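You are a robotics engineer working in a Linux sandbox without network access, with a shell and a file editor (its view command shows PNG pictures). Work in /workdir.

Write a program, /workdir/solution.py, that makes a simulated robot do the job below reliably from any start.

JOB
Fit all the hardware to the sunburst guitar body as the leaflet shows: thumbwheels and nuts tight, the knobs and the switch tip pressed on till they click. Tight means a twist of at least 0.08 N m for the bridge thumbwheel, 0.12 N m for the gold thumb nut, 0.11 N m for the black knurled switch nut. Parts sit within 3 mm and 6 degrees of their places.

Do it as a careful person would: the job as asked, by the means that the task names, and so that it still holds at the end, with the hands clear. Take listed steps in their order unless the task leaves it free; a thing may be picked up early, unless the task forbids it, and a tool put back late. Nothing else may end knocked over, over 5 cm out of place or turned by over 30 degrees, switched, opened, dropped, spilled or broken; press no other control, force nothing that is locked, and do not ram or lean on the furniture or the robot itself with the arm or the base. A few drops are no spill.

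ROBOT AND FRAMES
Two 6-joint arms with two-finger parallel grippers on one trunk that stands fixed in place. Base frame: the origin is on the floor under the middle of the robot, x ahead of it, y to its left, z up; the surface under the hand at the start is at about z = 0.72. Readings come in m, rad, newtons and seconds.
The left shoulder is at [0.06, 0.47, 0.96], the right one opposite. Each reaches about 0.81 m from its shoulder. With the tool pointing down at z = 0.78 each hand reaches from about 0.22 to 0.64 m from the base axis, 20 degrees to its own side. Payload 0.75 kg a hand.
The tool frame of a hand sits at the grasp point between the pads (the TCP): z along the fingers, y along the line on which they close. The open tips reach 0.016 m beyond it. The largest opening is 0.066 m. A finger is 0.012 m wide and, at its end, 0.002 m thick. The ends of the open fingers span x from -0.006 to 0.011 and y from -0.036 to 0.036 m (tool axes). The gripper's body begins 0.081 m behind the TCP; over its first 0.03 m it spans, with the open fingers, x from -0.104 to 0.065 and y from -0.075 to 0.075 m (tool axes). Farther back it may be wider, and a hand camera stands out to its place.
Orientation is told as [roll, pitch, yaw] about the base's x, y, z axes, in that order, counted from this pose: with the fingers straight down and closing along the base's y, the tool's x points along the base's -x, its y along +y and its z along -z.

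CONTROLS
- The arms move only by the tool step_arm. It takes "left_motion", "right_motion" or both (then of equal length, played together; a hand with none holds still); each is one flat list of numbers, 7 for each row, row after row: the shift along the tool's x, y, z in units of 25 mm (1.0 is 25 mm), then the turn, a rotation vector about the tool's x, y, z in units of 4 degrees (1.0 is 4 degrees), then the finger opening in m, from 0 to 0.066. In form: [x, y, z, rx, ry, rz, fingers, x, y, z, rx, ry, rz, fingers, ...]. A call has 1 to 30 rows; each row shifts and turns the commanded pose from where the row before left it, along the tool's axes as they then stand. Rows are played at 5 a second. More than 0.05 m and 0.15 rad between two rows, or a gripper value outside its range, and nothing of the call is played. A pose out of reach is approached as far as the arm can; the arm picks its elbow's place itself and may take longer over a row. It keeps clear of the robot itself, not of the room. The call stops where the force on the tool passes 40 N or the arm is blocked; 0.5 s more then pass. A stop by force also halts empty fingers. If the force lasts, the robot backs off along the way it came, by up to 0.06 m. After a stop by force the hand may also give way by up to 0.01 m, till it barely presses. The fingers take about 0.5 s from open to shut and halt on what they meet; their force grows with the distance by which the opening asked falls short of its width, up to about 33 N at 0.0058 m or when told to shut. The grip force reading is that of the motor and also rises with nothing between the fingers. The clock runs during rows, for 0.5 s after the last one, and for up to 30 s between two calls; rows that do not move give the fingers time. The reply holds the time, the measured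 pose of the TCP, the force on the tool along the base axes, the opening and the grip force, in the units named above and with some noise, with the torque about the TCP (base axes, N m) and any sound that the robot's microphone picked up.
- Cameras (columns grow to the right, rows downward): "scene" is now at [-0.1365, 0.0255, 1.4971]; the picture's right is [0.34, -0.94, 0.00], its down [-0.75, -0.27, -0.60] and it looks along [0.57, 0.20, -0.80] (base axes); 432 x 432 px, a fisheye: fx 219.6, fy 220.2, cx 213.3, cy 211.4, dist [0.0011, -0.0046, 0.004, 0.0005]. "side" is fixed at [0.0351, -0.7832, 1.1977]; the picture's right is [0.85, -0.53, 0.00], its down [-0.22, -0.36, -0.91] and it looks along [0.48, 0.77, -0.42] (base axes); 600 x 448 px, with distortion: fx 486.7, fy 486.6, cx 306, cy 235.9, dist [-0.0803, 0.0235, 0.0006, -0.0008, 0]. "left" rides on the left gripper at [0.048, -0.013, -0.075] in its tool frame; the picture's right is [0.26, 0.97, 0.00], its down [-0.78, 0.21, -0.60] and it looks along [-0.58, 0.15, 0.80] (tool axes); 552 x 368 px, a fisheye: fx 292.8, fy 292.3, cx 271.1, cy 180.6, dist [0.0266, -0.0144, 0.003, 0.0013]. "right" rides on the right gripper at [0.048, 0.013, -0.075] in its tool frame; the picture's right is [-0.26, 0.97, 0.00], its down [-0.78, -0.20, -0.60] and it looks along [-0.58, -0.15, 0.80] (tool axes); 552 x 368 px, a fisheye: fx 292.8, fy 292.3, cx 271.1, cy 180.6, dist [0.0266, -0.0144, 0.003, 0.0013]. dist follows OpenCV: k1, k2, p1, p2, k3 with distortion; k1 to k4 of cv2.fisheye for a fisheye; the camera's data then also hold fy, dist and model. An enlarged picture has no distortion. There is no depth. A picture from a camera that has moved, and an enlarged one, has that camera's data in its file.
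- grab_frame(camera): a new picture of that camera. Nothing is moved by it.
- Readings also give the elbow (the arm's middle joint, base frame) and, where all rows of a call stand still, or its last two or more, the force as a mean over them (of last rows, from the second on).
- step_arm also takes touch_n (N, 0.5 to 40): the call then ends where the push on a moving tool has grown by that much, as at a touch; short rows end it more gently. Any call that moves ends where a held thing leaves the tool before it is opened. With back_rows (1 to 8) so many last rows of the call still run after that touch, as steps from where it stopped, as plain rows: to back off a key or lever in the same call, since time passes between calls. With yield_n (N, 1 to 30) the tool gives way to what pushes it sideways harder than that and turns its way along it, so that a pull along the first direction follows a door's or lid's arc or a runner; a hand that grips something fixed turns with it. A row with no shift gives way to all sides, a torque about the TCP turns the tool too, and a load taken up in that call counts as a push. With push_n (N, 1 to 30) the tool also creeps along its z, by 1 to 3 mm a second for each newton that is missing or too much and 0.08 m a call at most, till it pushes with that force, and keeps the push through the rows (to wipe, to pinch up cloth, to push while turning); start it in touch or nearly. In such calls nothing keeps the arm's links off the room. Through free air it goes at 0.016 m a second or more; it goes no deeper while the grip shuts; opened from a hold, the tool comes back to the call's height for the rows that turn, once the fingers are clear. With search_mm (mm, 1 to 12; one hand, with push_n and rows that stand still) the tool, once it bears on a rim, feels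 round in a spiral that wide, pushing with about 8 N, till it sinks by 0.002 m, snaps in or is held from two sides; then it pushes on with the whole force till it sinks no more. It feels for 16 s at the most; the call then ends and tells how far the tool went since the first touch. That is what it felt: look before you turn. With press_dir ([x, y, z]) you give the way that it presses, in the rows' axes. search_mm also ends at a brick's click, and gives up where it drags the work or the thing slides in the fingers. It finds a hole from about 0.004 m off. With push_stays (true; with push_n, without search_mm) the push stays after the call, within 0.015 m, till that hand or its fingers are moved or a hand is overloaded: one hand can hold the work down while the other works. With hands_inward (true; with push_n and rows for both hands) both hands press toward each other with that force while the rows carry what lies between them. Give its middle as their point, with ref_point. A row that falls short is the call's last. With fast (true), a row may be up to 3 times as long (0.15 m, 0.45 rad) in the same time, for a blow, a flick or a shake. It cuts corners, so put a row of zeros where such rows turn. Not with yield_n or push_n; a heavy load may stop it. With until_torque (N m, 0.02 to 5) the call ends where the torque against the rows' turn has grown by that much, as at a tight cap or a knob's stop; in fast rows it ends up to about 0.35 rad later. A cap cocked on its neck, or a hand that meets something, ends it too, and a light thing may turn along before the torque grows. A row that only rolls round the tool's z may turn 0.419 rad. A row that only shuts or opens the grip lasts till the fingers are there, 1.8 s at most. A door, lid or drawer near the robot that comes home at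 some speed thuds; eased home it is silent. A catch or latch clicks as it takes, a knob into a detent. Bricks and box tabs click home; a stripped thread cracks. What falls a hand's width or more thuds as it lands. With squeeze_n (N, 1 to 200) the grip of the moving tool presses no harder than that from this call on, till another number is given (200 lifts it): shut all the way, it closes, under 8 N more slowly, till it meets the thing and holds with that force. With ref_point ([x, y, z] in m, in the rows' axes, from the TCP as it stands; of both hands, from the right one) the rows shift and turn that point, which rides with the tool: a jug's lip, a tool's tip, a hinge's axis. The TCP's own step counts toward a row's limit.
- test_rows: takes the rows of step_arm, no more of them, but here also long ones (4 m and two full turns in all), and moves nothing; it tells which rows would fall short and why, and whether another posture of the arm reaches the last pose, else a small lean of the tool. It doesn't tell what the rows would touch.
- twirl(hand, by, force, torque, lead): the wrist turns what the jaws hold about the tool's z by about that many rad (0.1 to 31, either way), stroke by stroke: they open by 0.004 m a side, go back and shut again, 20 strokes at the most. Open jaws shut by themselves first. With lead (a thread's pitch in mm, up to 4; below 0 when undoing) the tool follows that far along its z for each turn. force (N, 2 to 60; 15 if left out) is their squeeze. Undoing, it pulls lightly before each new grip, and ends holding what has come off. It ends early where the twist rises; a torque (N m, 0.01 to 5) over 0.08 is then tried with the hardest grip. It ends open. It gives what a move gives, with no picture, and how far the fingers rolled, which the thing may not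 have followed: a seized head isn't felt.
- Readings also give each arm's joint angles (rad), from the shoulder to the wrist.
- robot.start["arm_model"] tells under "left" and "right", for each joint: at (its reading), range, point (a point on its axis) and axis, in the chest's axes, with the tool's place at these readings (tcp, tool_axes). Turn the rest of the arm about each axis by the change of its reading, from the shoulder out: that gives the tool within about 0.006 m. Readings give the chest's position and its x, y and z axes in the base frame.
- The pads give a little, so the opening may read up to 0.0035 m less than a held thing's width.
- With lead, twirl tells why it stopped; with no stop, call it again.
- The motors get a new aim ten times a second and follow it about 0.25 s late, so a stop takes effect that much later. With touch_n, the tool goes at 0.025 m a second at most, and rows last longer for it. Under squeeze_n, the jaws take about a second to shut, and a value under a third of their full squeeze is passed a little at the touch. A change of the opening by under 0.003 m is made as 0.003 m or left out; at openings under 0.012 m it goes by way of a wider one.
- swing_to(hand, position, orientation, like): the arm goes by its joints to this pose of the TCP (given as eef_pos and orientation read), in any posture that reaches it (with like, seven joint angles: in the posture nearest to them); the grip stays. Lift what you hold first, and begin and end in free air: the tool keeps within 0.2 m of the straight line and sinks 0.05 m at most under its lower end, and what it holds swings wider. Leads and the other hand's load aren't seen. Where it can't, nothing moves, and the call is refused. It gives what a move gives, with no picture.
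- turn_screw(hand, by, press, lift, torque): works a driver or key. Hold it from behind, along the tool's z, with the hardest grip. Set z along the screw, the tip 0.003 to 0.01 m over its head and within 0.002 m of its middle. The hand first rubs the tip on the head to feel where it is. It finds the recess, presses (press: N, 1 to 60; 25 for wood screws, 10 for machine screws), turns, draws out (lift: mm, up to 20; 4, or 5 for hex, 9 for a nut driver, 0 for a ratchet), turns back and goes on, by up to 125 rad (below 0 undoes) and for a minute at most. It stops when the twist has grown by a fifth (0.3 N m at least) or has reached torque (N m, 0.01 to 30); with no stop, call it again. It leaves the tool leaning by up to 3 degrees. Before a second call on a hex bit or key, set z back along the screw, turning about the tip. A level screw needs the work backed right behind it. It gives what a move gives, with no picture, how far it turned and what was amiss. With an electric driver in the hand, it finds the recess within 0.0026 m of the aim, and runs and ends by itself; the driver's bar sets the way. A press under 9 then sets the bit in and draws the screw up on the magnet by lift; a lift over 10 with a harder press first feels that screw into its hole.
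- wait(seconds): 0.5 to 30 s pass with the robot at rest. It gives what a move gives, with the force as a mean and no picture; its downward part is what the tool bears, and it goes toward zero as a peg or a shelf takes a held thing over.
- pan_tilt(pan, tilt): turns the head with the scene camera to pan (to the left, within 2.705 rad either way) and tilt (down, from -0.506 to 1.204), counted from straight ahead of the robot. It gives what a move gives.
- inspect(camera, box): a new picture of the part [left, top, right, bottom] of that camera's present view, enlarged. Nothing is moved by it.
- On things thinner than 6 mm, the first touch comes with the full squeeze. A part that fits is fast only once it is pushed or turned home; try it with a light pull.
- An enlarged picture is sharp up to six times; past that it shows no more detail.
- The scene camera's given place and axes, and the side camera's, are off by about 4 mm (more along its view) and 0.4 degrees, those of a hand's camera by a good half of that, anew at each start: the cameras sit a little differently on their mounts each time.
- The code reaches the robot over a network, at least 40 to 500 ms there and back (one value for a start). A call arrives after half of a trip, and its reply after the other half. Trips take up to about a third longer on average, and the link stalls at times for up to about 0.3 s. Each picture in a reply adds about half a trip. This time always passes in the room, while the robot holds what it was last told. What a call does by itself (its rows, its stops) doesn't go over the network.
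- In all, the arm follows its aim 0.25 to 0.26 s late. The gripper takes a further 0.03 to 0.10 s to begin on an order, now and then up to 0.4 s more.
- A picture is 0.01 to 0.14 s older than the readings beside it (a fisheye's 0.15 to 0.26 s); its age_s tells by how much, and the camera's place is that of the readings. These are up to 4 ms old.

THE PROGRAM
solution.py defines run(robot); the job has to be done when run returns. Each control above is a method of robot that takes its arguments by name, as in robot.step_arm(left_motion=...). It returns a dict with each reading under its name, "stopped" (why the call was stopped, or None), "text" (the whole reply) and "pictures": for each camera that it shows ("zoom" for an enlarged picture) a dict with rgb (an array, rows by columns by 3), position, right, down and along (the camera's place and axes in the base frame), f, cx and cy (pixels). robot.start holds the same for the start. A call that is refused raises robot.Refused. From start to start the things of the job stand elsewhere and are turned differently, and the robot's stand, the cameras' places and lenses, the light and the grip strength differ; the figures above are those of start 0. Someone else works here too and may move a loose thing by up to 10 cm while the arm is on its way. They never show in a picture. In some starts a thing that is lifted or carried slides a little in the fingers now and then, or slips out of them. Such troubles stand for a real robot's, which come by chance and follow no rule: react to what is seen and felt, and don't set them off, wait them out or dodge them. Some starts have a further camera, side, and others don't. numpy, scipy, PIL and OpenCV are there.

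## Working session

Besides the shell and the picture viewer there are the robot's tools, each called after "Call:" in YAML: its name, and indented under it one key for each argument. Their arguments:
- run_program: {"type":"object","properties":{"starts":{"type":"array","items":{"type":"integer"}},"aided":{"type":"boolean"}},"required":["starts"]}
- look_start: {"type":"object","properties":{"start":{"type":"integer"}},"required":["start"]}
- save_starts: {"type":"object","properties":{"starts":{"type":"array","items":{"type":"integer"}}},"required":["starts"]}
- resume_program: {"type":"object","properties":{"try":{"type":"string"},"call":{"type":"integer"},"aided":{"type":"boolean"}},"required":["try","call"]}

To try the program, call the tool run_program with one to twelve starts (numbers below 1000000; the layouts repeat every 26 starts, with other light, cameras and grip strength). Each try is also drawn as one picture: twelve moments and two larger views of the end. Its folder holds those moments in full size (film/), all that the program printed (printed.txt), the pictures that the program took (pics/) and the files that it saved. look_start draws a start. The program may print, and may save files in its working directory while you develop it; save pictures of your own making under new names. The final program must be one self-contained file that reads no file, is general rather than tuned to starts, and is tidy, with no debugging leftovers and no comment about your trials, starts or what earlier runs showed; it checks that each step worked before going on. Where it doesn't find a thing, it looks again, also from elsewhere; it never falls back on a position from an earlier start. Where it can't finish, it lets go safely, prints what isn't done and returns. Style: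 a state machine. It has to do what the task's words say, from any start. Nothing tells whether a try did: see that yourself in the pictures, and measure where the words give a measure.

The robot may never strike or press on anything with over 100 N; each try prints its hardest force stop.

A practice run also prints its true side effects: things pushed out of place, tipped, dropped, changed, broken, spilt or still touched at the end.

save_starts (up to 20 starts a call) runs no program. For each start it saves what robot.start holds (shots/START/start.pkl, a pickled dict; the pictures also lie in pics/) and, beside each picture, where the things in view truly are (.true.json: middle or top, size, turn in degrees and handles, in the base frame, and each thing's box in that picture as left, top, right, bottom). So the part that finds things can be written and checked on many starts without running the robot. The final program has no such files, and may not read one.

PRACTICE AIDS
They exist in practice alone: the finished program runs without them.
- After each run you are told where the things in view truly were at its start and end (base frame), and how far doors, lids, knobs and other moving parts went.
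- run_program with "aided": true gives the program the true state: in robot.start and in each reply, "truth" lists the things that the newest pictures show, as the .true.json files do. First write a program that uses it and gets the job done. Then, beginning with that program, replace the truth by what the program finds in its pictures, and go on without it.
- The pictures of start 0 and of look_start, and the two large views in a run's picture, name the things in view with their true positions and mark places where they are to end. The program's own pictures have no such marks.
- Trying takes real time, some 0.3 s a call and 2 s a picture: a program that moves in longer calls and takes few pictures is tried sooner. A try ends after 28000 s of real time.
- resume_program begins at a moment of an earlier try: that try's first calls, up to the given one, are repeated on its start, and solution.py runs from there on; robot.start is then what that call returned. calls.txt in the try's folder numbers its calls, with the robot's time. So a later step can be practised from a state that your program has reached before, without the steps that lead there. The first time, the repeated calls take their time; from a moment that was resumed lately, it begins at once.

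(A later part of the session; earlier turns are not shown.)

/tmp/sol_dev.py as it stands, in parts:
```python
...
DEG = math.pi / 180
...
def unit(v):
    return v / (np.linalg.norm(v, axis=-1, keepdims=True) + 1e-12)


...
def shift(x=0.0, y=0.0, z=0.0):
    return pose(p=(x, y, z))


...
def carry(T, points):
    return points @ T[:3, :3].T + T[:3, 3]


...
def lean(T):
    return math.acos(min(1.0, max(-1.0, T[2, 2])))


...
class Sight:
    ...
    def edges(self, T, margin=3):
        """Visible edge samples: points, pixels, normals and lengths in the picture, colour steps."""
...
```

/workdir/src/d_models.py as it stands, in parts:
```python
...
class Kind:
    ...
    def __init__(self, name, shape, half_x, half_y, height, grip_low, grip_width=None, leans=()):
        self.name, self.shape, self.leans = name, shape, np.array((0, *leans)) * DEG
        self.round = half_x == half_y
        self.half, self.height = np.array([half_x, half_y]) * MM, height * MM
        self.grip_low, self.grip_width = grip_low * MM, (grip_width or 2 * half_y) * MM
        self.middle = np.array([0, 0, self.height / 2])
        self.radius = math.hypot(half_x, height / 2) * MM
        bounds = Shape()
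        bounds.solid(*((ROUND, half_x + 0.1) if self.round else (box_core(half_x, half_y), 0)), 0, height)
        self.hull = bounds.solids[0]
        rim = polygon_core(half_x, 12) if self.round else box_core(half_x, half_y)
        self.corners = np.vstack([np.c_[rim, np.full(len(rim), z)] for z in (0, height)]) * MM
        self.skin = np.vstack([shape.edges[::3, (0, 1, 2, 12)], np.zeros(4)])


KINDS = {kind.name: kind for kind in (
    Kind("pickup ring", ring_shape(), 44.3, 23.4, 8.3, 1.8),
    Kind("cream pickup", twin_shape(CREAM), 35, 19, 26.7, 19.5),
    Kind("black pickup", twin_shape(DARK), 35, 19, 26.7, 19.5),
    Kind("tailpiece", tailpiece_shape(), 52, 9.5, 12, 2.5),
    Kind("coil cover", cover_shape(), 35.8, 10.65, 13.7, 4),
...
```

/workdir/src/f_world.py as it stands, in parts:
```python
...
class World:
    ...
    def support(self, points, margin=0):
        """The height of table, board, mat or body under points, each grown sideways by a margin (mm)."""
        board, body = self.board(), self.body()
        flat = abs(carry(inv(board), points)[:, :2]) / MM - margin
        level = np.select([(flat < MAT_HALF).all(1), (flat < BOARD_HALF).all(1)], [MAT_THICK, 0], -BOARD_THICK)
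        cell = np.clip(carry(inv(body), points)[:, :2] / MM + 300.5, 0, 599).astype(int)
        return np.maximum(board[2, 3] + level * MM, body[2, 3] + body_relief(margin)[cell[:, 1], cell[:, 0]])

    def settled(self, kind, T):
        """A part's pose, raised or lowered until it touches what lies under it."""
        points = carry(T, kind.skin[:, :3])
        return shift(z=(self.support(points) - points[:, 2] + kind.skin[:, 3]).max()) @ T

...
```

```bash
cd /workdir && cat src/h_find.py src/i_survey.py src/j_plan.py
```

```text
# ---------------------------------------------------------------- finding parts

def plan_view(world, view, centre, size=340):
    """A view redrawn as if its camera looked straight down, with 1 mm to the pixel at a point."""
    eye = world.eye(view)
    down = pose(np.diag([1.0, -1.0, -1.0]), eye[:3, 3])
    middle = carry(inv(down), centre) / MM
    origin = size / 2 - middle[:2]
    rays = np.dstack([*(np.indices((size, size))[::-1] - origin[:, None, None]), np.full((size, size), middle[2])])
    uv = view.project(rays @ (inv(eye) @ down)[:3, :3].T)
    plan = View({"rgb": sample(view.smooth, uv, cv2.BORDER_REPLICATE), "f": middle[2], "cx": origin[0], "cy": origin[1],
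                 "right": down[:3, 0], "down": down[:3, 1], "along": down[:3, 2], "position": eye[:3, 3]}, "plan")
    return plan, view.inside(uv, 10)


def resting(kind, point, turn, leaning):
    """A part's pose with its middle over a point of a level surface."""
    T = pose(rot_z(turn) @ rot_y(leaning), point) @ shift(*-kind.middle)
    return shift(z=point[2] - (carry(T, kind.skin[:, :3])[:, 2] - kind.skin[:, 3]).min()) @ T


def likeness_map(plan, kind, T, level):
    """How well a part's edges and colours fit a plan view, for each shift of it from a pose at the middle."""
    sight, T = Sight(plan, kind.shape, None), inv(plan.read) @ T
    _, uv, normal, length, _ = sight.edges(T)
    spots, area, colours = sight.patches(T)
    weights = np.c_[normal[:, 0] ** 2 - normal[:, 1] ** 2, 2 * normal.prod(1)] * (length / length.sum())[:, None]
    layers = [(plan.pixel_map("edges", level)[..., i], uv, weights[:, i]) for i in (0, 1)]
    layers += [(plan.pixel_map(c, level), plan.project(spots[colours == c]), 0.6 * area[colours == c] / area.sum())
               for c in set(colours)]
    half, total = int((1.3 * kind.radius / MM + 8) / 2 ** level), 0.0
    for image, uv, weight in layers:
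        kernel = np.zeros((2 * half + 1,) * 2, np.float32)
        cell = np.clip(np.round((uv - plan.size / 2) / 2 ** level).astype(int) + half, 0, 2 * half)
        np.add.at(kernel, (cell[:, 1], cell[:, 0]), weight)
        total = total + cv2.filter2D(image, -1, kernel, borderType=cv2.BORDER_CONSTANT)
    return total


def rough_poses(plan, shown, centre, kind, leaning, count=4):
    """The poses at which a part that rests at the height of the centre fits a plan view best."""
    level = 0 if kind.round else 1
    turns = np.arange(0, 180, 7.5) if level else np.arange(0, 360, 20) if math.sin(leaning) > 0.5 else [0]
    poses = [resting(kind, centre, turn * DEG, leaning) for turn in turns]
    scores = np.array([likeness_map(plan, kind, T, level) for T in poses])
    best, found = scores.max(0) * shown[::2 ** level, ::2 ** level], []
    for _ in range(count):
        row, column = np.unravel_index(best.argmax(), best.shape)
        if best[row, column] < 0.3:
            break
        T = poses[scores[:, row, column].argmax()]
        step = (np.array([column, row]) * 2 ** level - plan.size / 2) * (1, -1)
        found.append(shift(*(step * (plan.read[2, 3] - T[2, 3] - kind.height) / plan.focus)) @ T)
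        found[-1][3, 3] = 1; ROUGH.append(best[row, column])  #D
        cv2.circle(best, (int(column), int(row)), int(kind.half[1] / MM + 6) // 2 ** level, 0, -1)
    return found


def rest_guesses(world, kind, T, eye):
    """Ways for a part that is seen about at T to rest there, each with its covariance."""
    top = carry(T, kind.middle) + UP * (kind.height / 2 if lean(T) < 1 else 0)
    slid = lambda rise: shift(*((eye - top) * rise / (eye[2] - top[2]))) @ T
    heights = world.support(np.vstack([carry(T, kind.corners), carry(T, kind.middle)]))
    bottom = (carry(T, kind.skin[:, :3])[:, 2] - kind.skin[:, 3]).min()
    level = np.kron(np.eye(2), T[:3, :3])
    cov = level.T @ at_rest(1.5, 4 if not kind.round else 8) @ level
    if kind.name == "washer":
        return [(slid(heights[-1] + rise - bottom), cov) for rise in (PEG_HEIGHT * MM, 0)]
    guesses = [(slid(height - bottom), cov) for height in np.unique(heights)]
    if 4 * MM < np.ptp(heights) < 20 * MM:
        uphill = unit((heights[:-1] - heights[:-1].mean()) @ carry(T, kind.corners) * (1, 1, 0))
        middle = carry(guesses[-1][0], kind.middle)
        for angle in (14, 30) if kind.round else (8, 20):
            tipped = pose(rot(np.cross(uphill, UP) * angle * DEG), middle) @ shift(*-middle) @ guesses[-1][0]
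            guesses.append((world.settled(kind, tipped), spread(1.5, 6)))
    return guesses


class Find:
    """A part fitted to one view, and how well it explains what that shows."""

    def __init__(self, world, view, screens, kind, T, cov):
        seen = inv(world.eye(view)) @ T
        sight = Sight(view, kind.shape, lambda x: seen @ nudge(x), screens, 0.15 * MM)
        keep = np.r_[np.ones(5), not kind.round]
        x, _ = refine([sight], np.zeros(6), cov * np.outer(keep, keep), None, (6, 4))
        whole = Sight(view, kind.shape, None).edges(sight.place(x), -200)[3].sum()
        self.kind, self.pose, self.shown = kind, T @ nudge(x), sight.length / max(whole, 1)
        self.match, self.colour = sight.match, sight.colour_match(x)
        self.quality = (self.match + 0.6 * self.colour) * min(1.0, self.shown / 0.85)
        self.size = whole * np.linalg.norm(seen[:3, 3]) / view.focus[0]
        self.view = view  #D

    def overlaps(self, kind, T):
        inner = carry(self.pose, self.kind.middle + 0.6 * (self.kind.corners - self.kind.middle))
        points = np.vstack([inner, carry(self.pose, self.kind.middle)])
        return Solids().add([kind.hull], T).distance(points).min() < 0


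def finds_in(world, view, centre, kinds, leans=2):
    """Everything in a view that looks like one of the kinds, resting near the height of the centre."""
    plan, shown = plan_view(world, view, centre)
    screens, eye, finds = world.screens(view), world.eye(view)[:3, 3], []
    for kind in kinds:
        for leaning in kind.leans[:leans]:
            for T in rough_poses(plan, shown, centre, kind, leaning):
                tries = [Find(world, view, screens, kind, *guess) for guess in rest_guesses(world, kind, T, eye)]
                finds.append(max(tries, key=lambda find: find.quality))
                finds[-1].rough = ROUGH.pop(0)  #D
    return finds
ROUGH = []  #D


# ---------------------------------------------------------------- looking

def zoom_box(world, camera, eye, points, least=92, margin=1.15):
    """A square of a camera's picture that holds the points."""
    wide = world.wide[camera]
    uv = wide.project(carry(inv(eye), np.array(points)))
    low, high = uv.min(0), uv.max(0)
    side = int(np.clip(margin * (high - low).max(), least, wide.size.min()))
    corner = np.clip((low + high - side) / 2, 0, wide.size - side).astype(int)
    return [int(v) for v in (*corner, *(corner + side))]


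def ball(centre, radius):
    return centre + radius * np.vstack([np.eye(3), -np.eye(3)])


class Head:
    def __init__(self, robot, world):
        self.robot, self.world = robot, world
        self.read = world.wide["scene"].read

    def turn_to(self, point):
        away = point - self.read[:3, 3]
        pan, tilt = math.atan2(away[1], away[0]), math.atan2(-away[2], math.hypot(*away[:2]))
        self.robot.pan_tilt(pan=float(pan), tilt=float(min(tilt, 1.2)))
        self.world.loosen("head", [0.3 * MM] * 3 + [0.15 * DEG] * 3)
        return self.picture()

    def picture(self, points=None):
        if points is None:
            reply = self.robot.grab_frame(camera="scene")
        else:
            reply = self.robot.inspect(camera="scene", box=zoom_box(self.world, "scene", self.read, points, 72, 1.0))
        view = self.world.view(next(iter(reply["pictures"].values())), "scene")
        self.read = view.read
        keep_picture(view, self.world)  #D
        return view


def viewpoint(arm, point, distance, turn=0.0, tilt=0.0):
    """A pose in reach whose camera sees a point ahead of the fingers."""
    T = hand_pose(point, arm.bearing(point) + turn, tilt)
    T[:3, 3] -= T[:3, :3] @ (arm.world.mount[arm.side][:3, 3] + distance * unit(np.array([-0.3, 0, 1])))
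    while arm.chain.stretch(T) > 0.57:
        T[:2, 3] += 0.01 * unit(arm.chain.shoulder[:2] - T[:2, 3])
    return T


def park_pose(arm):
    return hand_pose((0.33, math.copysign(0.62, arm.chain.shoulder[1]), 1.03), 0.0)


def calibrate(arm):
    """Learns an arm's joint offsets and its camera's mount from the fingers and the body."""
    world, own = arm.world, math.copysign(1, arm.chain.shoulder[1])
    seen, views = 0, []
    for place, distance, turn, tilt in (((0, 0.07), 0.34, 0, 0), ((-0.02, 0.05), 0.27, 70, -10),
                                        ((0, 0.0), 0.24, -20, 28), ((-0.03, 0.1), 0.27, -80, -10),
                                        ((-0.05, 0.07), 0.25, 140, -20)):
        point = carry(world.body(), np.array([place[0], own * place[1], 0]))
        arm.play(arm.sweep(viewpoint(arm, point, distance, own * turn * DEG, tilt * DEG)), rest=1)
        seen += world.take_in(arm.picture())
        if not views:
            views.append(arm.picture([156, 50, 396, 290]))
            sights = [world.finger_sight(views[0])]
            world.update(sights)
            show(sights, world.x, "fingers")  #D
    trace(arm.side, "offsets", world.offsets(arm.side) / DEG, "mount", world.lens(arm.side)[:3, 3] / MM, world.x[world.at[arm.side, "mount"]] * 1e3, "board", world.x[world.at["board"]] * 1e3, "body", world.x[world.at["body"]] * 1e3)  #D
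    return seen >= 3


# ---------------------------------------------------------------- planning grasps

REACH = 0.594
HOVER = 0.03
TILTS = np.array([0, 8, 15, 22, 28, 34, 40, 46, 52, -10, -20, -28, -35]) * DEG


@functools.lru_cache(maxsize=80)
def hand_points(gap):
    """Points on the fingers, their tips a gap (mm) apart, and on the gripper's body."""
    sections, points = np.array(FINGER)[::-1], []
    for z in (16, 13, 10, 6, 1, -5, -13, -24, -33, -42, -60):
        low, high, inner, outer = (np.interp(z, sections[:, 0], column) for column in sections[:, 1:].T)
        for y in (inner, outer) if z < 16 else (outer,):
            points += [(x, side * (y + gap / 2), z) for side in (-1, 1)
                       for x in np.linspace(low, high, 4 if z > 0 else 6)]
    body = [(x, y, z) for x in np.linspace(-104, 68, 7) for y in np.linspace(-75, 75, 5) for z in (-76, -125)]
    return np.array(points) * MM, np.array(body) * MM


def grasp_at(kind, tilt, along=0.0):
    """The tool's pose in the frame of a part that it holds upright with this tilt."""
    x = 3.2 + (3.5 if abs(tilt) < 43 * DEG else 1.0) * np.clip(tilt / (30 * DEG), -1, 1)
    corner = max((8.2 - x) * math.sin(tilt), (x + 1.8) * math.sin(-tilt))
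    return hand_pose((along, 0, kind.grip_low + corner * MM), 0, tilt) @ shift(-x * MM, 0, -16 * MM)


def spins(kind, T):
    """The poses of a part that look alike and leave the fingers' closing line level."""
    if kind.round and lean(T) < 10 * DEG:
        return [pose(rot_z(turn * DEG), T[:3, 3]) for turn in range(0, 360, 15)]
    if kind.round:
        T = T @ pose(rot_z(math.atan2(T[2, 1], T[2, 0])))
    return [T, T @ pose(rot_z(math.pi))]


def raised(T, height):
    return shift(z=height) @ T


class Room:
    """What a hand has to keep clear of near a point."""

    def __init__(self, world, point, but=None):
        board, body = world.board(), world.body()
        leaflet = np.array([[-math.cos(0.25), 0, math.sin(0.25), -(BOARD_HALF[0] + 5) * MM * math.cos(0.25)]])
        self.ground = Solids().add([np.array([[0, 0, 1, -BOARD_THICK * MM]]), leaflet], board)
        self.ground.add(world.board_shape.solids, board).add(world.body_solids, body)
        self.things = Solids()
        if np.linalg.norm(point - body[:3, 3]) < 0.3:
            self.things.add(world.fittings.solids, body)
        for part in world.parts:
            T = world.pose_of(part)
            if part is not but and part.known and np.linalg.norm(T[:3, 3] - point) < 0.07 + part.kind.radius:
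                self.things.add([part.kind.hull], T)

    def cost(self, T, gap):
        """Nothing where the hand has plenty of room, infinite where it touches."""
        fingers, body = (carry(T, points) for points in hand_points(round(gap / MM)))
        bulk = min(self.ground.distance(body).min(), self.things.distance(body).min()) / MM
        if bulk < 1 or self.ground.distance(fingers).min() < 0.4 * MM:
            return math.inf
        room = self.things.distance(fingers).min() / MM
        return math.inf if room < 0.3 else max(0, 5 - room) ** 2 / 8 + max(0, 12 - bulk) / 8


def posture_cost(arm, T):
    """How awkward a pose of the tool is for an arm; infinite where it is out of reach."""
    stretch = max(arm.chain.stretch(T), arm.chain.stretch(raised(T, HOVER)))
    if not 0.2 < stretch < REACH or T[0, 3] - arm.chain.hand * T[0, 2] < 0.2:
        return math.inf
    joints = arm.chain.inverse(T)
    spare = np.minimum(joints - arm.chain.range[:, 0], arm.chain.range[:, 1] - joints)
    if spare.min() < 0.12 or joints[4] < 0.3:
        return math.inf
    tilt = math.acos(min(1.0, -T[2, 2])) / DEG
    return (tilt / 25) ** 2 + 0.1 * joints[5] ** 2 + 40 * max(0, stretch - 0.565)


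def best_hold(arm, room, poses, grasp, gaps):
    """The cheapest of a part's poses for a grasp: cost, pose, and the fingers' opening."""
    best = math.inf, None, None
    for cost, i in sorted((posture_cost(arm, T @ grasp), i) for i, T in enumerate(poses)):
        if cost >= best[0] - 0.05:
            break
        for rank, gap in enumerate(gaps):
            total = cost + 0.8 * rank + room.cost(poses[i] @ grasp, gap)
            if total < best[0]:
                best = total, poses[i], gap
    return best


def grasps(kind):
    return [(grasp_at(kind, tilt, along), abs(along) / 0.02) for tilt in TILTS
            for along in ((0,) if kind.round else (0, -0.012))]


def pick_gaps(kind):
    return kind.grip_width + 12 * MM, kind.grip_width + 7 * MM


def release_gaps(kind):
    return (kind.grip_width + 6 * MM,)


class Move:
    """One way for one arm to carry a part: its poses at both ends, the grasp and the opening before it."""

    def __init__(self, cost, arm, grasp, start, gap, end):
        self.cost, self.arm, self.grasp, self.start, self.gap, self.end = cost, arm, grasp, start, gap, end


def moves(world, arm, part, start, end):
    """All grasps by which an arm can carry a part from one pose to another, cheapest first."""
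    kind, found = part.kind, []
    here, there = Room(world, start[:3, 3], part), Room(world, end[:3, 3], part)
    starts, ends = spins(kind, start), spins(kind, end)
    for grasp, extra_cost in grasps(kind):
        last, finish, _ = best_hold(arm, there, ends, grasp, release_gaps(kind))
        if finish is not None:
            first, begin, gap = best_hold(arm, here, starts, grasp, pick_gaps(kind))
            if begin is not None:
                found.append(Move(first + last + extra_cost, arm, grasp, begin, gap, finish))
    return sorted(found, key=lambda move: move.cost)


def rest_places(world, part, arms):
    """Free, flat places on the body to set a part down on, those in easy reach of the arms first."""
    kind, body = part.kind, world.body()
    grid = np.mgrid[-150:151:12, -200:201:12].reshape(2, -1).T.astype(float)
    taken = Solids().add(world.fittings.solids, np.eye(4))
    holes = Shape()
    for x, y, half_x, half_y in CAVITIES + ((*JACK_HOLE, 8, 8),):
        holes.solid(box_core(half_x - 6, half_y - 6, (x, y)), 0, -5, 5)
    taken.add(holes.solids, np.eye(4))
    for other in world.parts:
        if other is not part and other.known and other.parent == "body":
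            taken.add([other.kind.hull], raised(other.local, 1 * MM - other.local[2, 3]))
    grid = np.c_[grid, np.full(len(grid), 1.2)][depth_in_body(grid) > 24] * MM
    reach = np.max([np.linalg.norm((carry(body, grid) - arm.chain.shoulder)[:, :2], axis=1) for arm in arms], 0)
    places = []
    for point in grid[np.argsort(reach)]:
        for turn in (0,) if kind.round else (0, 25, -25, 55, -55, 90):
            T = pose(rot_z(turn * DEG), point)
            outline_points = carry(T, np.c_[outline(box_core(kind.half[0] / MM - kind.half[1] / MM, 0), kind.half[1] / MM, 6)[:, :2] * MM] @ np.eye(2, 3))
            if (taken.distance(outline_points).min() > 13 * MM and taken.distance(point[None])[0] > 13 * MM
                    and depth_in_body(outline_points[:, :2] / MM).min() > (14 if kind.round else -5)):
                places.append(body @ raised(T, -1.2 * MM))
                if len(places) >= 12:
                    return places
    return places


def next_move(world, arms, part, goal):
    """The move that takes a part to its goal, or else to where the other hand or another grasp can; and which."""
    start = world.pose_of(part)
    direct = [move for arm in arms for move in moves(world, arm, part, start, goal)[:1]]
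    best = min(direct, key=lambda move: move.cost, default=None)
    cost, final = best.cost if best else math.inf, True
    if cost > 5:
        for place in rest_places(world, part, arms)[::2]:
            onward = min((m.cost for arm in arms for m in moves(world, arm, part, place, goal)[:1]), default=math.inf)
            for move in (m for arm in arms if onward + 3 < cost for m in moves(world, arm, part, start, place)[:1]):
                if move.cost + onward + 3 < cost:
                    best, cost, final = move, move.cost + onward + 3, False
    return best, final
```

```bash
cd /workdir && cat src/k_handle.py src/y_debug.py dev/exp.py dev/exp2.py /tmp/x.py dev/det.py dev/dete.py dev/lib.py dev/build.py dev/mk.sh dev/mont.py
```

```text
# ---------------------------------------------------------------- handling

def at_rest(sideways, turn):
    """The covariance of a part that lies on something level."""
    return spread(np.array([sideways, sideways, 0.15 * sideways]), np.array([0.1, 0.1, 1]) * turn)


RESTING = (at_rest(0.05, 0.1), at_rest(5, 8))
HELD = (spread(0.08, 0.15), spread(np.array([1.5, 0.4, 1.5]), np.array([1.5, 5, 1.5])),
        spread(np.array([4, 0.6, 4]), np.array([3, 14, 3])))


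def travel(arm, goal, opening=None):
    """Goes to a pose by way of a height at which the hand and its load clear everything."""
    here, high = arm.aimed(), arm.world.body()[2, 3] + 0.075
    d = apart(here, goal)
    if np.linalg.norm(d[:2]) > 0.02 or np.linalg.norm(d[3:]) > 0.25:
        up, over = (raised(T, max(0.0, high - T[2, 3])) for T in (here, goal))
        path = arm.line(up) if up[2, 3] > here[2, 3] + 2 * MM else []
        arm.play(path + arm.sweep(raised(over, 8 * MM), up), opening)
    return arm.go(goal, 0.02, opening=opening, rest=1)


def look(arm, points=None, jumps=(), least=110):
    """Takes a picture, enlarged round the points if there are any, and updates the world from it."""
    world = arm.world
    eye = arm.tool() @ world.lens(arm.side)
    box = None if points is None else zoom_box(world, arm.side, eye, points, least, 1.25)
    return world.take_in(arm.picture(box), jumps)


def corners(world, part):
    return carry(world.pose_of(part), part.kind.corners)


def aligned(kind, T, like):
    """The pose T of a part, spun about its axis as near to another pose as its symmetry allows."""
    turn = heading(inv(T) @ like)
    return T @ pose(rot_z(turn if kind.round else math.pi * round(turn / math.pi)))


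def pick(move, part):
    """Finds a part close up, closes the fingers on it and lifts it; tells whether it is held."""
    arm, kind, world = move.arm, part.kind, move.arm.world
    goal = lambda: aligned(kind, world.pose_of(part), move.start) @ move.grasp
    travel(arm, raised(goal(), HOVER), move.gap)
    look(arm)
    world.track(part, at_rest(3, 4) if lean(move.start) < 10 * DEG else spread(2, 5))
    if not look(arm, np.vstack([corners(world, part), ball(world.pose_of(part)[:3, 3], 0.018)]), RESTING):
        return False
    for height in (8 * MM, 0):
        arm.go(raised(goal(), height), 0.008, rest=1)
        look(arm, corners(world, part), RESTING)
        trace("grasp error", apart(raised(goal(), height), arm.tool()) * 1e3)  #D
    arm.grip(0.0)
    part.local = aligned(kind, part.local, inv(world.frame(part.parent)) @ move.start)
    world.track(part, spread(np.array([0.8, 0.4, 0.8]), np.array([1.2, 2.0, 1.2])), arm.side)
    part.local[1, 3] = 0.0
    arm.go(raised(arm.tool(), HOVER), 0.012, rest=1)
    held = look(arm, corners(world, part), HELD)
    trace("held", held, arm.gap, apart(inv(move.grasp), part.local) * 1e3)  #D
    return held


def holding(part, T):
    """The tool's pose that puts the held part at T."""
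    return T @ inv(part.local)


def set_down(move, part):
    """Sets a held part down on the body and lets go."""
    arm, world = move.arm, move.arm.world
    place = inv(world.body()) @ move.end
    goal = lambda height: holding(part, raised(world.body() @ place, height))
    travel(arm, goal(HOVER))
    look(arm)
    arm.go(goal(7 * MM), 0.01, rest=1)
    look(arm, None, HELD)
    arm.go(goal(0), 0.004, rest=1, touching=True)
    arm.grip(part.kind.grip_width + 8 * MM)
    world.track(part, at_rest(1.5, 3), "body")
    part.local = pose(rot_z(heading(part.local)), (*part.local[:2, 3], 0))
    arm.go(raised(arm.tool(), HOVER), 0.012, rest=1)
    return look(arm, corners(world, part), RESTING)


def wiggle(arm, goal, radius, rows):
    """Joint angles that circle ever wider round a pose of the tool, and come back to it."""
    turns = np.arange(1, rows) * 1.3
    return [arm.joints_for(shift(*(radius * min(1.0, 0.35 + turn / 9) * np.array([math.cos(turn), math.sin(turn)])))
                           @ goal) for turn in turns] + [arm.joints_for(goal)]


def stroke_range(arm, room, T, grasp, gap):
    """The longest run of bearings, falling as a thread tightens, at which an arm can hold a part at T."""
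    bearings = np.arange(360, -360, -6) * DEG
    poses = [pose(rot_z(bearing), T[:3, 3]) @ grasp for bearing in bearings[:60]]
    fine = [posture_cost(arm, P) < math.inf and room.cost(P, gap) < math.inf for P in poses] * 2
    best, run = [], []
    for bearing, ok in zip(bearings, fine):
        run = run + [bearing] if ok else []
        best = max(best, run, key=len)
    spare = max(0, len(best) - 48) // 2
    return np.array(best[spare:len(best) - spare])
import pickle, time, os
np.set_printoptions(precision=1, suppress=True, linewidth=220)
_log = [None]
def _fmt(v):
    if isinstance(v, (float, np.floating)): return "%.3g" % v if abs(v) < 100 else "%.0f" % v
    if isinstance(v, (list, tuple)): return "(" + " ".join(_fmt(u) for u in v) + ")"
    return str(v)
def trace(*a):
    if _log[0] is None: _log[0] = open("log.txt", "a", buffering=1)
    print(*[_fmt(v) for v in a], file=_log[0])
_KNOWN = ("clock", "left_", "right_", "chest", "head pan")
def extra(reply):
    return " | ".join(l for l in reply["text"].split("\n") if l.strip() and not l.startswith(_KNOWN) and "joints allow" not in l and not l.startswith(("stops so far", "stopped")))
_count = [0]
def keep_picture(view, world, tag=""):
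    _count[0] += 1; view.number = _count[0]
    trace("picture", view.number, view.camera, float(view.focus[0]), tag)
    os.makedirs("v", exist_ok=True)
    d = {k: v for k, v in view.__dict__.items() if k not in ("smooth", "maps", "rgb")}
    d["png"] = cv2.imencode(".png", view.rgb, [cv2.IMWRITE_PNG_COMPRESSION, 1])[1]
    d["all_joints"] = dict(world.joints); d["tracked"] = world.parts.index(world.tracked) if world.tracked in world.parts else None
    parts = [{k: (v.name if k == "kind" else v) for k, v in p.__dict__.items()} for p in world.parts]
    pickle.dump((d, world.x, world.cov, world.mount, world.balance, parts, tag), open("v/%04d.pkl" % view.number, "wb"))
def overlay(sights, x, scale=1):
    im = np.ascontiguousarray(sights[0].view.rgb.copy())
    im = (255 * (im / 255.) ** .75).astype(np.uint8)
    if scale != 1: im = cv2.resize(im, None, fx=scale, fy=scale, interpolation=cv2.INTER_CUBIC)
    for s in sights:
        uv = s.edges(s.place(x))[1]
        for u in (uv + .5) * scale - .5: cv2.circle(im, tuple(int(round(c * 8)) for c in u), 6, (0, 255, 0), -1, cv2.LINE_AA, 3)
    return im
def show(sights, x, tag=""):
    if not sights: return
    im = overlay(sights, x); n = getattr(sights[0].view, "number", 0)
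    cv2.putText(im, "%d %s %s" % (n, tag, " ".join("%.2f" % s.match for s in sights)), (3, 14), 0, .5, (0, 255, 255), 1)
    os.makedirs("o", exist_ok=True); cv2.imwrite("o/%04d_%s.jpg" % (n, tag.replace(" ", "_")), im[..., ::-1], [cv2.IMWRITE_JPEG_QUALITY, 88])
def note_update(world, sights, doubt, x):
    s = sights[0]; a, b = s.place(world.x), s.place(x); c = inv(a)[:3, :3]
    p = getattr(s, "pivot", a[:3, 3]); moved = carry(b @ inv(a), p) - p
    names = {id(world.body_shape): "body", id(world.board_shape): "board", id(world.fittings): "fit"}
    trace("  update", getattr(s.view, "number", 0), "doubt", doubt, " ".join("%s %.2f/%d" % (names.get(id(t.shape), "part"), t.match, t.length) for t in sights), "by", c @ moved * 1e3, rotvec(inv(a) @ b) / DEG)
def experiment():
    return int(os.getcwd().rsplit("start", 1)[1])
def note_play(arm, reply, n, touching, options):
    trace(arm.side[0].upper(), "t", reply["clock"], "rows", n, "touch" if touching else "miss", apart(arm.aimed(), arm.tool()) * 1e3, "F", arm.force, "Mz %.2f" % arm.moment[2], "gap", arm.gap * 1e3, (reply["stopped"] or "")[:150], options or "", extra(reply))
NAMES={'cream twin-coil pickup':'cream pickup','black twin-coil pickup':'black pickup','narrow copper coil':'copper coil','white coil cover':'coil cover','six-saddle bridge':'bridge','gold tailpiece':'tailpiece','cream switch washer':'washer','barrel jack':'jack','bridge thumbwheel':'thumbwheel','gold thumb nut':'thumb nut','amber speed knob':'amber knob','pickup ring':'pickup ring'}
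def setup(robot,sides=SIDES):
    world=World(robot.start); arms={s:Arm(robot,world,s) for s in SIDES}; head=Head(robot,world)
    for a in arms.values(): a.play(a.sweep(park_pose(a)))
    world.take_in(head.turn_to(world.body()[:3,3]))
    c=world.board()[:3,3]; world.take_in(head.picture(c+np.array([(i*.2,j*.25,0) for i in (-1,1) for j in (-1,1)])))
    for s in sides:
        a=arms[s]; calibrate(a); travel(a,park_pose(a))
    W=np.array([t['centre'] for t in robot.start['truth'] if 'washer' in t['name']][0]); B=np.r_[W[:2]+(.088,.2756),.729]
    for t in robot.start['truth']:
        k=KINDS[NAMES[t['name']]]; p=np.array(t['centre'])-B; p[2]=round((t['foot_top_z'][0]-.729)*1000)/1000
        world.parts.append(Part(k,'board',pose(rot_z((t['yaw']+90)*DEG),p)))
    lay=experiment()%26
    for name,p in {1:(('black knob',(.337,-.307)),('switch nut',(.511,-.207))),10:(('black knob',(.358,-.296)),('switch nut',(.33,-.236)))}.get(lay,()):
        world.parts.append(Part(KINDS[name],'board',pose(None,(*(p-B[:2]),0))))
    return world,arms
def get(world,name):
    return min((p for p in world.parts if p.kind.name==name and not p.fitted),key=lambda p:abs(p.local[2,3])*10+abs(p.local[0,3]))
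def bring(world,arms,part,place,only=None,turn=0):
    """returns move with part held"""
    for _ in range(3):
        goal=world.body()@place
        move,final=next_move(world,list(arms.values()),part,goal)
        if move and final and only and move.arm.side!=only:
            for pl in rest_places(world,part,list(arms.values())):
                m=moves(world,move.arm,part,world.pose_of(part),pl)
                if m: move,final=m[0],False; break
        if only and part.parent=='body': move,final=moves(world,arms[only],part,world.pose_of(part),goal)[0],True
        if final and turn:
            room=Room(world,goal[:3,3],part); M=moves(world,move.arm,part,world.pose_of(part),goal)
            move=min(M,key=lambda m:m.cost+80/(1+len(stroke_range(m.arm,room,goal,m.grasp,part.kind.grip_width+8*MM))))
        trace('PLAN',part.kind.name,move.arm.side,final,move.cost,'tilt',math.acos(-move.grasp[2,2])/DEG,'end',(inv(world.body())@move.end)[:3,3]*1e3)
        if not pick(move,part): print('pick failed',part.kind.name); return None
        if final: return move
        set_down(move,part); travel(move.arm,park_pose(move.arm))
def status(world,part,place,tag):
    T=inv(place)@inv(world.body())@world.pose_of(part); trace('STATUS',tag,'xyz',T[:3,3]*1e3,'axis',T[:2,2]/DEG,'yaw',wrap(heading(T),math.pi)/DEG); return T[2,3]
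def insert(move,part,xy,entry,final):
    arm,world=move.arm,move.arm.world; place=inv(world.body())@move.end; place[2,3]=0
    goal=lambda z: holding(part,raised(world.body()@place,z*MM))
    pts=lambda: np.vstack([corners(world,part),ball(carry(world.body(),np.array([*xy,0])*MM),.02)])
    see=lambda tag: (look(arm,pts(),HELD),status(world,part,place,tag))[1]/MM
    travel(arm,goal(entry+20)); look(arm); see('hover')
    arm.go(goal(entry+7),.006,rest=1); see('near')
    for k in range(6):
        arm.go(goal(entry+2.2),.003,rest=1); see('ready')
        arm.go(goal(entry-2.2),.0015,rest=1,touching=True); z=see('peck')
        if z<entry-1.2: break
        arm.play(wiggle(arm,goal(entry-2.2),1.6*MM,12),rest=1,touching=True); z=see('wiggle')
        if z<entry-1.2 or part.kind.name=='thumb nut': break
    if final<entry-3:
        arm.go(goal((z+final)/2),.003,rest=1,touching=True); see('half')
        arm.go(goal(final),.003,rest=1,touching=True); see('down')
    return place,pts
def leave(arm,part,place,pts):
    world=arm.world; arm.grip(part.kind.grip_width+7*MM)
    world.track(part,spread(np.array([.5,.5,2]),1),'body')
    arm.go(raised(arm.tool(),HOVER),.012,rest=1); look(arm); look(arm,pts(),(spread(.1,.1),spread(np.array([1,1,5]),3),spread(5,10))); status(world,part,place,'left'); part.fitted=True
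def screw(move,part,place,pts,B,n,over=3):
    arm,world=move.arm,move.arm.world; grasp=move.grasp; total=0; gap=part.kind.grip_width+8*MM
    upright=-grasp[2,2]>.98; per=3 if upright else 1; stops=0
    z=(inv(world.body())@world.pose_of(part))[2,3]
    def at(b,dz=0): return pose(rot_z(b),carry(world.body(),np.r_[place[:2,3],z+dz]))@grasp
    seq=lambda B:np.r_[B[per:-1:per],B[-1]]
    for i in range(n):
        if i:
            arm.go(at(B[0]),.003); arm.grip(0.)
        else: grasp=inv(part.local)
        stop=arm.play([arm.joints_for(at(b,-(1.5 if i==0 else .3)*MM)) for b in seq(B)],touching=True,fast=upright,**({'until_torque':.2} if stops<2 else {}))
        done=wrap(B[0]-heading(arm.tool()@inv(grasp))-3)+3; total+=done; stops+=bool(stop); grasp=move.grasp
        arm.grip(gap); Bk=B[B>B[0]-done+.02][::-1]
        if i==0: world.track(part,spread(.1,.1),'body'); part.local=raised(place,z)
        arm.play([arm.joints_for(at(b,.5*MM)) for b in seq(np.r_[Bk[:1],Bk,B[0]])],rest=1,fast=upright)
        part.local=raised(place,z); world.track(part,spread(np.array([.15,.15,1.2]),.3))
        ok=look(arm,pts(),(spread(.01,.01),spread(np.array([.3,.3,3]),1))); z=part.local[2,3]
        trace('STROKE',i,'turned %.0f total %.2f'%(done/DEG,total/2/math.pi),'ok',ok,'xyz %.2f %.2f %.2f'%tuple((part.local[:3,3]-place[:3,3])*1e3),'stop',bool(stop))
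        stops+=stops>=2
        if stops>=2+over: break
def viewpoint2(arm, point, distance, turn=0.0):
    best=None
    for tilt in (-17,-5,8,20,32):
        for b in range(-90,91,30):
            T = hand_pose(point, arm.bearing(point) + b*DEG, tilt*DEG)
            T[:3, 3] -= T[:3, :3] @ (arm.world.mount[arm.side][:3, 3] + distance * unit(np.array([-0.36, 0, 1])))
            if arm.chain.stretch(T)>.575 or arm.chain.stretch(T)<.3 or T[0,3]-.2*T[0,2]<.24 or T[0,3]<.24: continue
            c=((tilt+17)/20)**2+((b-turn)/90)**2
            if best is None or c<best[0]: best=c,T
    return best[1] if best else viewpoint(arm,point,distance,0,35*DEG)
def run(robot):
    n=experiment()
    world=World(robot.start); arms={s:Arm(robot,world,s) for s in SIDES}; head=Head(robot,world)
    for a in arms.values(): a.play(a.sweep(park_pose(a)))
    world.take_in(head.turn_to(world.body()[:3,3]))
    c=world.board()[:3,3]; world.take_in(head.picture(c+np.array([(i*.2,j*.25,0) for i in (-1,1) for j in (-1,1)])))
    for s,own in (('left',1),('right',-1)):
        a=arms[s]; calibrate(a)
        for x in (.11,-.02,-.15):
            p=carry(world.board(),np.array([x,own*.36,0]))
            a.play(a.sweep(viewpoint2(a,p,.34)),rest=1)
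            world.take_in(a.picture())
            v=a.picture(zoom_box(world,s,a.tool()@world.lens(s),[p],220)); trace('TAG',v.number,'tile',p*1e3); world.take_in(v)
        if n in (2,7) :
            a.play(a.sweep(hand_pose((.42,own*.35,.9),0)),rest=1); rng=np.random.default_rng(n+own); out=[]
            for k in range(120):
                y=own*rng.uniform(.1,.6); z=rng.choice([.735,.75,.78,.85]); b=rng.uniform(-math.pi,math.pi)*.85; t=rng.choice([0,0,15,30,-15,-30])*DEG; gap=float(rng.choice([.02,.05]))
                A=hand_pose((.38,y,z),b,t); B=shift(-.28)@A; cmd=a.chain.forward(a.aim+a.lag); rows=[]
                for P in (A,B):
                    st=inv(cmd)@P; cmd=P; rows+=[*(st[:3,3]/.025),*(rotvec(st)/(4*DEG)),gap]
                try: r=robot.test_rows(**{s+'_motion':[float(q) for q in rows]})['text']
                except robot.Refused as e: r='REFUSED '+str(e)
                out.append((s,y,z,b,t,gap,r))
            pickle.dump(out,open(s+'.pkl','wb'))
        travel(a,park_pose(a))
    for own in (1,-1):
        p=carry(world.board(),np.array([-.03,own*.36,0])); world.take_in(head.turn_to(p))
        v=head.picture(p+np.array([(i*.19,j*.13,0) for i in (-1,1) for j in (-1,1)])); trace('TAG',v.number,'head',p*1e3); world.take_in(v)
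exec(open('/workdir/dev/lib.py').read())
exec(open('/workdir/dev/exp.py').read().split('def setup')[0])
import json,time
from multiprocessing import Pool
LEFT=['pickup ring','cream pickup','black pickup','coil cover','copper coil']
def one(run):
    out=[]; t=time.time()
    for n,p in tags(run)['tile']:
        v,w=load_view(run,n); v2,w2=load_view(run,n+1); w.x,w.cov=w2.x,w2.cov; w.balance_colours(v)
        ks=[k for k in KINDS.values() if (k.name in LEFT)==(v.camera=='left')]
        for f in finds_in(w,v,p,ks):
            out.append(dict(n=n,kind=f.kind.name,pose=f.pose,local=inv(w.board())@f.pose,shown=f.shown,match=f.match,colour=f.colour,q=f.quality,size=f.size,rough=f.rough))
    print(run,len(out),'%.1f s'%(time.time()-t)); return out
if __name__=='__main__':
    runs=sorted(r for r in os.listdir('runs') if r.startswith('017'))
    pickle.dump(dict(zip(runs,Pool(2).map(one,runs))),open('/tmp/det.pkl','wb'))
exec(open('/workdir/dev/lib.py').read())
exec(open('/workdir/dev/exp.py').read().split('def setup')[0])
import json,collections
np.set_printoptions(precision=2)
D=pickle.load(open('/tmp/det.pkl','rb')); CNT=dict.fromkeys(KINDS,1); CNT.update({k:2 for k in ('pickup ring','black knob','amber knob','thumb nut','thumbwheel')})
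def truth(run):
    T={}
    for f in glob.glob('shots/%s/pics/*true.json'%run.split('start')[1]):
        for t in json.load(open(f))['things']: T[tuple(t['centre'])]=t
    return list(T.values())
class F(Find):
    def __init__(s,d): s.__dict__.update(d); s.kind=KINDS[d['kind']]; s.quality=d['q']
good=collections.defaultdict(list); bad=collections.defaultdict(list); ims=[]; SEL={}
for run,R in D.items():
    R=sorted(map(F,R),key=lambda f:-(f.q-.35)*f.size**.3); sel=[]
    for f in R:
        if f.q>.4 and sum(g.kind is f.kind for g in sel)<CNT[f.kind.name] and not any(f.overlaps(g.kind,g.pose) for g in sel): sel.append(f)
    SEL[run]=[(f.kind.name,f.local,f.n,f.pose) for f in sel]
    T=truth(run); W=np.array([t['centre'] for t in T if 'washer' in t['name']][0]); B=np.r_[W[:2]+(.088,.2756),.729]; msg=[]
    for t in T:
        k=NAMES[t['name']]; c=[(np.linalg.norm((e:=(carry(f.local,f.kind.middle)+B-t['centre'])*1e3)[:2]),e,f) for f in sel if f.kind.name==k]
        d,e,f=min(c,key=lambda a:a[0]) if c else (99,0,None)
        if d>5 or abs(e[2])>3 or abs(lean(f.pose)/DEG-t['tilt'])>10: msg.append((k,e,f and round(lean(f.pose)/DEG),t['tilt'],f and round(f.q,2)))
    print(run,len(sel),*msg)
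    for f in sel:
        good[f.kind.name].append((f.q,f.match,f.colour,f.rough))
        if f.kind.name in ('black knob','switch nut','switch tip') or lean(f.pose)>.2:
            v,w=load_view(run,f.n); w2=load_view(run,f.n+1)[1]; w.x=w2.x; im,M=crop(v,w,carry(f.pose,f.kind.middle),.022,130)
            for u in Sight(v,f.kind.shape,None).edges(inv(w.eye(v))@f.pose)[1][::2]: cv2.circle(im,tuple(int(c) for c in M@np.r_[u,1]),0,(0,255,0),-1)
            cv2.putText(im,'%s %.2f %d'%(run[9:],f.q,lean(f.pose)/DEG),(2,10),0,.4,(255,255,255)); ims.append(im)
    for k in KINDS:
        c=[f for f in R if f.kind.name==k and not any(g.kind is f.kind and f.overlaps(g.kind,g.pose) for g in sel)]
        free=[f.q for f in c if not any(f.overlaps(g.kind,g.pose) for g in sel)]
        bad[k].append((max([f.q for f in c]+[0]),max(free+[0])))
for k in KINDS: print(k.ljust(13),'good q',np.percentile(np.array(good[k])[:,0],[0,50]),'match',np.percentile(np.array(good[k])[:,1],[0,50]),'col',np.percentile(np.array(good[k])[:,2],[0,50]),'rough',np.percentile(np.array(good[k])[:,3],[0,50]),'bad',np.max(bad[k],0))
sheet(ims,cols=12); pickle.dump(SEL,open('/tmp/sel.pkl','wb'))
import sys,os; sys.path.insert(0,'/workdir/dev')
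os.environ['OPENBLAS_NUM_THREADS']='1'
import build
open('/tmp/sol_dev.py','w').write(build.source()); exec(compile(build.source(),'/tmp/sol_dev.py','exec'))
import glob
from PIL import Image
_log[0]=sys.stdout
START=pickle.load(open('/workdir/shots/0/start.pkl','rb'))
def sheet(ims,out='/tmp/m1.png',cols=3,w=None):
    if w: ims=[cv2.resize(i,(w,i.shape[0]*w//i.shape[1]),interpolation=cv2.INTER_AREA) for i in ims]
    H=max(i.shape[0] for i in ims); W=max(i.shape[1] for i in ims); M=np.zeros((H*((len(ims)+cols-1)//cols),W*cols,3),np.uint8)
    for k,i in enumerate(ims): M[k//cols*H:k//cols*H+i.shape[0],k%cols*W:k%cols*W+i.shape[1]]=i
    Image.fromarray(M).save(out)
def load_view(run,n,world=None):
    d,x,cov,mount,balance,parts,tag=pickle.load(open(f'/workdir/runs/{run}/v/{n:04d}.pkl','rb'))
    w=world or World(START); w.x,w.cov,w.mount,w.balance=x,cov,mount,balance
    v=View.__new__(View); v.__dict__.update(d); v.rgb=cv2.imdecode(d['png'],1); del v.png; v.maps={}; v.tag=tag
    v.smooth=cv2.GaussianBlur(v.rgb.astype(np.float32)*np.float32(balance[v.camera]),(0,0),.8)
    if 'Part' in globals():
        w.parts=[]
        for p in parts:
            q=Part.__new__(Part); q.__dict__.update(p); q.kind=KINDS[p['kind']]; w.parts.append(q)
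        w.joints=d.get('all_joints',{}); w.tracked=w.parts[d['tracked']] if d.get('tracked') is not None else None
    return v,w
def tags(run):
    out={}
    for l in open(f'/workdir/runs/{run}/log.txt'):
        if l.startswith('TAG'):
            a=l.replace('[',' ').replace(']',' ').split(); out.setdefault(a[2],[]).append((int(a[1]),np.array(a[3:6],float)*MM))
    return out
def crop(v,w,p,r,size=330,gamma=.75):
    c=carry(inv(w.eye(v)),p); u=v.project(c); k=size/2/(r/c[2]*v.focus[0]); M=np.array([[k,0,size/2-k*u[0]],[0,k,size/2-k*u[1]]])
    return (255*(cv2.warpAffine(v.rgb,M,(size,size),flags=cv2.INTER_CUBIC)/255.)**gamma).astype(np.uint8),M
"""build.py [extra.py] | --final"""
import sys,glob,re
def source(final=False,extra=None):
    files=sorted(glob.glob('/workdir/src/*.py'))
    if final: files=[f for f in files if 'y_debug' not in f]
    s=''.join(open(f).read() for f in files)
    if final: s=''.join(l for l in s.splitlines(True) if not l.rstrip().endswith('#D'))
    if extra: s+='\n\n'+open(extra).read()
    return s
if __name__=='__main__':
    a=sys.argv[1:]; s=source('--final' in a,next((x for x in a if x.endswith('.py')),None))
    compile(s,'solution.py','exec'); open('/workdir/solution.py','w').write(s); print(len(s.splitlines()),'lines')
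cd /workdir; cat dev/exp.py dev/exp2.py /tmp/x.py > /tmp/xx.py; python3 dev/build.py /tmp/xx.py; date
import sys
from PIL import Image, ImageDraw
def mont(files, out, cols=3, w=None):
    ims=[Image.open(f).convert('RGB') for f in files]
    if w: ims=[i.resize((w,int(i.height*w/i.width)),Image.LANCZOS) for i in ims]
    W=max(i.width for i in ims); H=max(i.height for i in ims)
    rows=(len(ims)+cols-1)//cols
    M=Image.new('RGB',(W*cols,H*rows))
    for k,(i,f) in enumerate(zip(ims,files)):
        M.paste(i,((k%cols)*W,(k//cols)*H)); ImageDraw.Draw(M).text(((k%cols)*W+3,(k//cols)*H+3),f.split('/')[-1],fill=(0,255,0))
    M.save(out)
if __name__=='__main__':
    mont(sys.argv[4:], sys.argv[1], int(sys.argv[2]), int(sys.argv[3]) or None)
```

```bash
cd /workdir && python3 - <<'E'
import re
def sub(f,a,b):
    s=open(f).read(); assert a in s,(f,a); open(f,'w').write(s.replace(a,b))
sub('src/d_models.py','''        self.skin = np.vstack([shape.edges[::3, (0, 1, 2, 12)], np.zeros(4)])''','''        edges = shape.edges[::2]
        a, b, rounded = edges[:, 6:9], edges[:, 9:12], edges[:, 12:13]
        skin = [edges[:, :3] + rounded * out for out in (a, b, unit(a + b))]
        self.skin = np.unique(np.vstack([*skin, np.zeros(3)]).round(4), axis=0)''')
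sub('src/f_world.py','''        points = carry(T, kind.skin[:, :3])
        return shift(z=(self.support(points) - points[:, 2] + kind.skin[:, 3]).max()) @ T''','''        points = carry(T, kind.skin)
        return shift(z=(self.support(points) - points[:, 2]).max()) @ T''')
sub('src/h_find.py','(carry(T, kind.skin[:, :3])[:, 2] - kind.skin[:, 3]).min()','carry(T, kind.skin)[:, 2].min()')
sub('dev/dete.py',"msg.append((k,e,f and round(lean(f.pose)/DEG),t['tilt'],f and round(f.q,2)))","msg.append('%s %s %s/%s q%s;'%(k,np.round(e) if f else '-',f and round(lean(f.pose)/DEG),t['tilt'],f and round(f.q,2)))")
E
python3 -c "
exec(open('dev/lib.py').read())
for k in KINDS.values(): print(k.name,len(k.skin),k.skin.min(0)*1e3,k.skin.max(0)*1e3)
"; python3 dev/det.py >/dev/null; python3 dev/dete.py
```

```text
pickup ring 469 [-44.3 -23.4   0. ] [44.3 23.4  8.6]
cream pickup 723 [-35. -19.   0.] [35. 19. 27.]
black pickup 723 [-35. -19.   0.] [35. 19. 27.]
tailpiece 262 [-52.   -9.5   0. ] [52.   9.5 12. ]
coil cover 299 [-35.8 -10.6   0. ] [35.8 10.6 13.7]
copper coil 667 [-33.   -7.8   0. ] [33.   7.8 26.4]
bridge 483 [-45.  -7.   0.] [45.  7. 14.]
washer 165 [-17. -17.   0.] [17.  17.   1.6]
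black knob 219 [-11.9 -11.9   0. ] [11.9 11.9 15.3]
amber knob 219 [-11.9 -11.9   0. ] [11.9 11.9 15.3]
jack 259 [-11. -11.   0.] [11.  11.  28.2]
thumb nut 169 [-7.9 -7.9  0. ] [ 7.9  7.9 10.2]
switch nut 119 [-8.2 -8.2  0. ] [8.2 8.2 6. ]
thumbwheel 115 [-9.1 -9.1  0. ] [9.1 9.1 6.1]
switch tip 155 [-5. -5.  0.] [ 5.  5. 17.]
017_start0 19 bridge - None/0 qNone; tailpiece [-3.  0.  8.] 7/0 q0.6; thumbwheel [ 97. -96.   0.] 1/0 q0.5;
017_start1 19 bridge - None/0 qNone;
017_start10 19 coil cover [-3. -0. -9.] 0/0 q1.24; amber knob [54. -5.  5.] 0/90 q1.0;
017_start12 18 copper coil - None/0 qNone; bridge - None/0 qNone; tailpiece [ 4.  1. -9.] 3/0 q0.79; jack [-187.  117.   20.] 12/77 q0.5; amber knob [ -55. -116.   -8.] 2/0 q1.12;
017_start13 18 bridge - None/0 qNone; jack - None/77 qNone; thumbwheel [84. 44.  9.] 0/0 q0.88;
017_start2 20 jack [ 2. -2. -9.] 0/0 q0.69; thumb nut [2. 4. 2.] 91/0 q0.59;
017_start3 19 copper coil - None/0 qNone; jack [303. 119.  -9.] 0/0 q0.49;
017_start4 19 black pickup - None/0 qNone; thumbwheel [-59. -67.   0.] 0/0 q0.94;
017_start6 20 copper coil [-1.  2.  6.] 7/0 q0.79;
017_start7 20 thumbwheel [121. -88.  15.] 90/0 q0.63; amber knob [-45. -80.   5.] 91/0 q0.41;
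017_start8 20 black pickup [-153.   29.   -9.] 1/0 q0.42;
017_start9 19 copper coil - None/0 qNone; thumbwheel [-65. -42.   6.] 90/0 q0.6; thumbwheel [ 14. -40.   6.] 90/0 q0.6; thumb nut [ 4. -1. -9.] 0/0 q0.87;
pickup ring   good q [0.92 1.08] match [0.68 0.81] col [0.23 0.49] rough [0.83 0.93] bad [0.42 0.42]
cream pickup  good q [0.56 0.74] match [0.39 0.53] col [0.03 0.34] rough [0.35 0.61] bad [0.51 0.51]
black pickup  good q [0.41 0.59] match [0.26 0.56] col [-0.06  0.13] rough [0.39 0.49] bad [0.45 0.45]
tailpiece     good q [0.6  0.89] match [0.54 0.66] col [-0.12  0.42] rough [0.58 1.03] bad [0.56 0.56]
coil cover    good q [0.81 1.1 ] match [0.7  0.94] col [0.13 0.34] rough [0.91 0.99] bad [0.78 0.78]
copper coil   good q [0.69 0.79] match [0.62 0.66] col [0.09 0.24] rough [0.56 0.76] bad [0.49 0.36]
bridge        good q [0.43 0.51] match [0.45 0.5 ] col [-0.1   0.03] rough [0.41 0.63] bad [0.53 0.37]
washer        good q [1.07 1.15] match [0.85 0.88] col [0.27 0.46] rough [1.04 1.13] bad [0.5 0.5]
black knob    good q [0.5  0.81] match [0.34 0.61] col [-0.13  0.34] rough [0.71 1.11] bad [0.81 0.63]
amber knob    good q [0.41 1.03] match [0.53 0.78] col [-0.21  0.4 ] rough [0.48 0.94] bad [0.83 0.73]
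jack          good q [0.43 0.58] match [0.19 0.49] col [-0.03  0.15] rough [0.54 0.63] bad [0.54 0.45]
thumb nut     good q [0.58 0.84] match [0.43 0.69] col [0.17 0.26] rough [0.68 0.87] bad [0.76 0.69]
switch nut    good q [0.55 0.68] match [0.36 0.71] col [-0.1  -0.02] rough [0.62 0.69] bad [0.79 0.61]
thumbwheel    good q [0.5  0.72] match [0.18 0.64] col [-0.19  0.2 ] rough [0.43 0.84] bad [0.71 0.65]
switch tip    good q [0.47 0.84] match [0.2  0.65] col [0.2  0.35] rough [0.6  0.84] bad [0.83 0.77]
```

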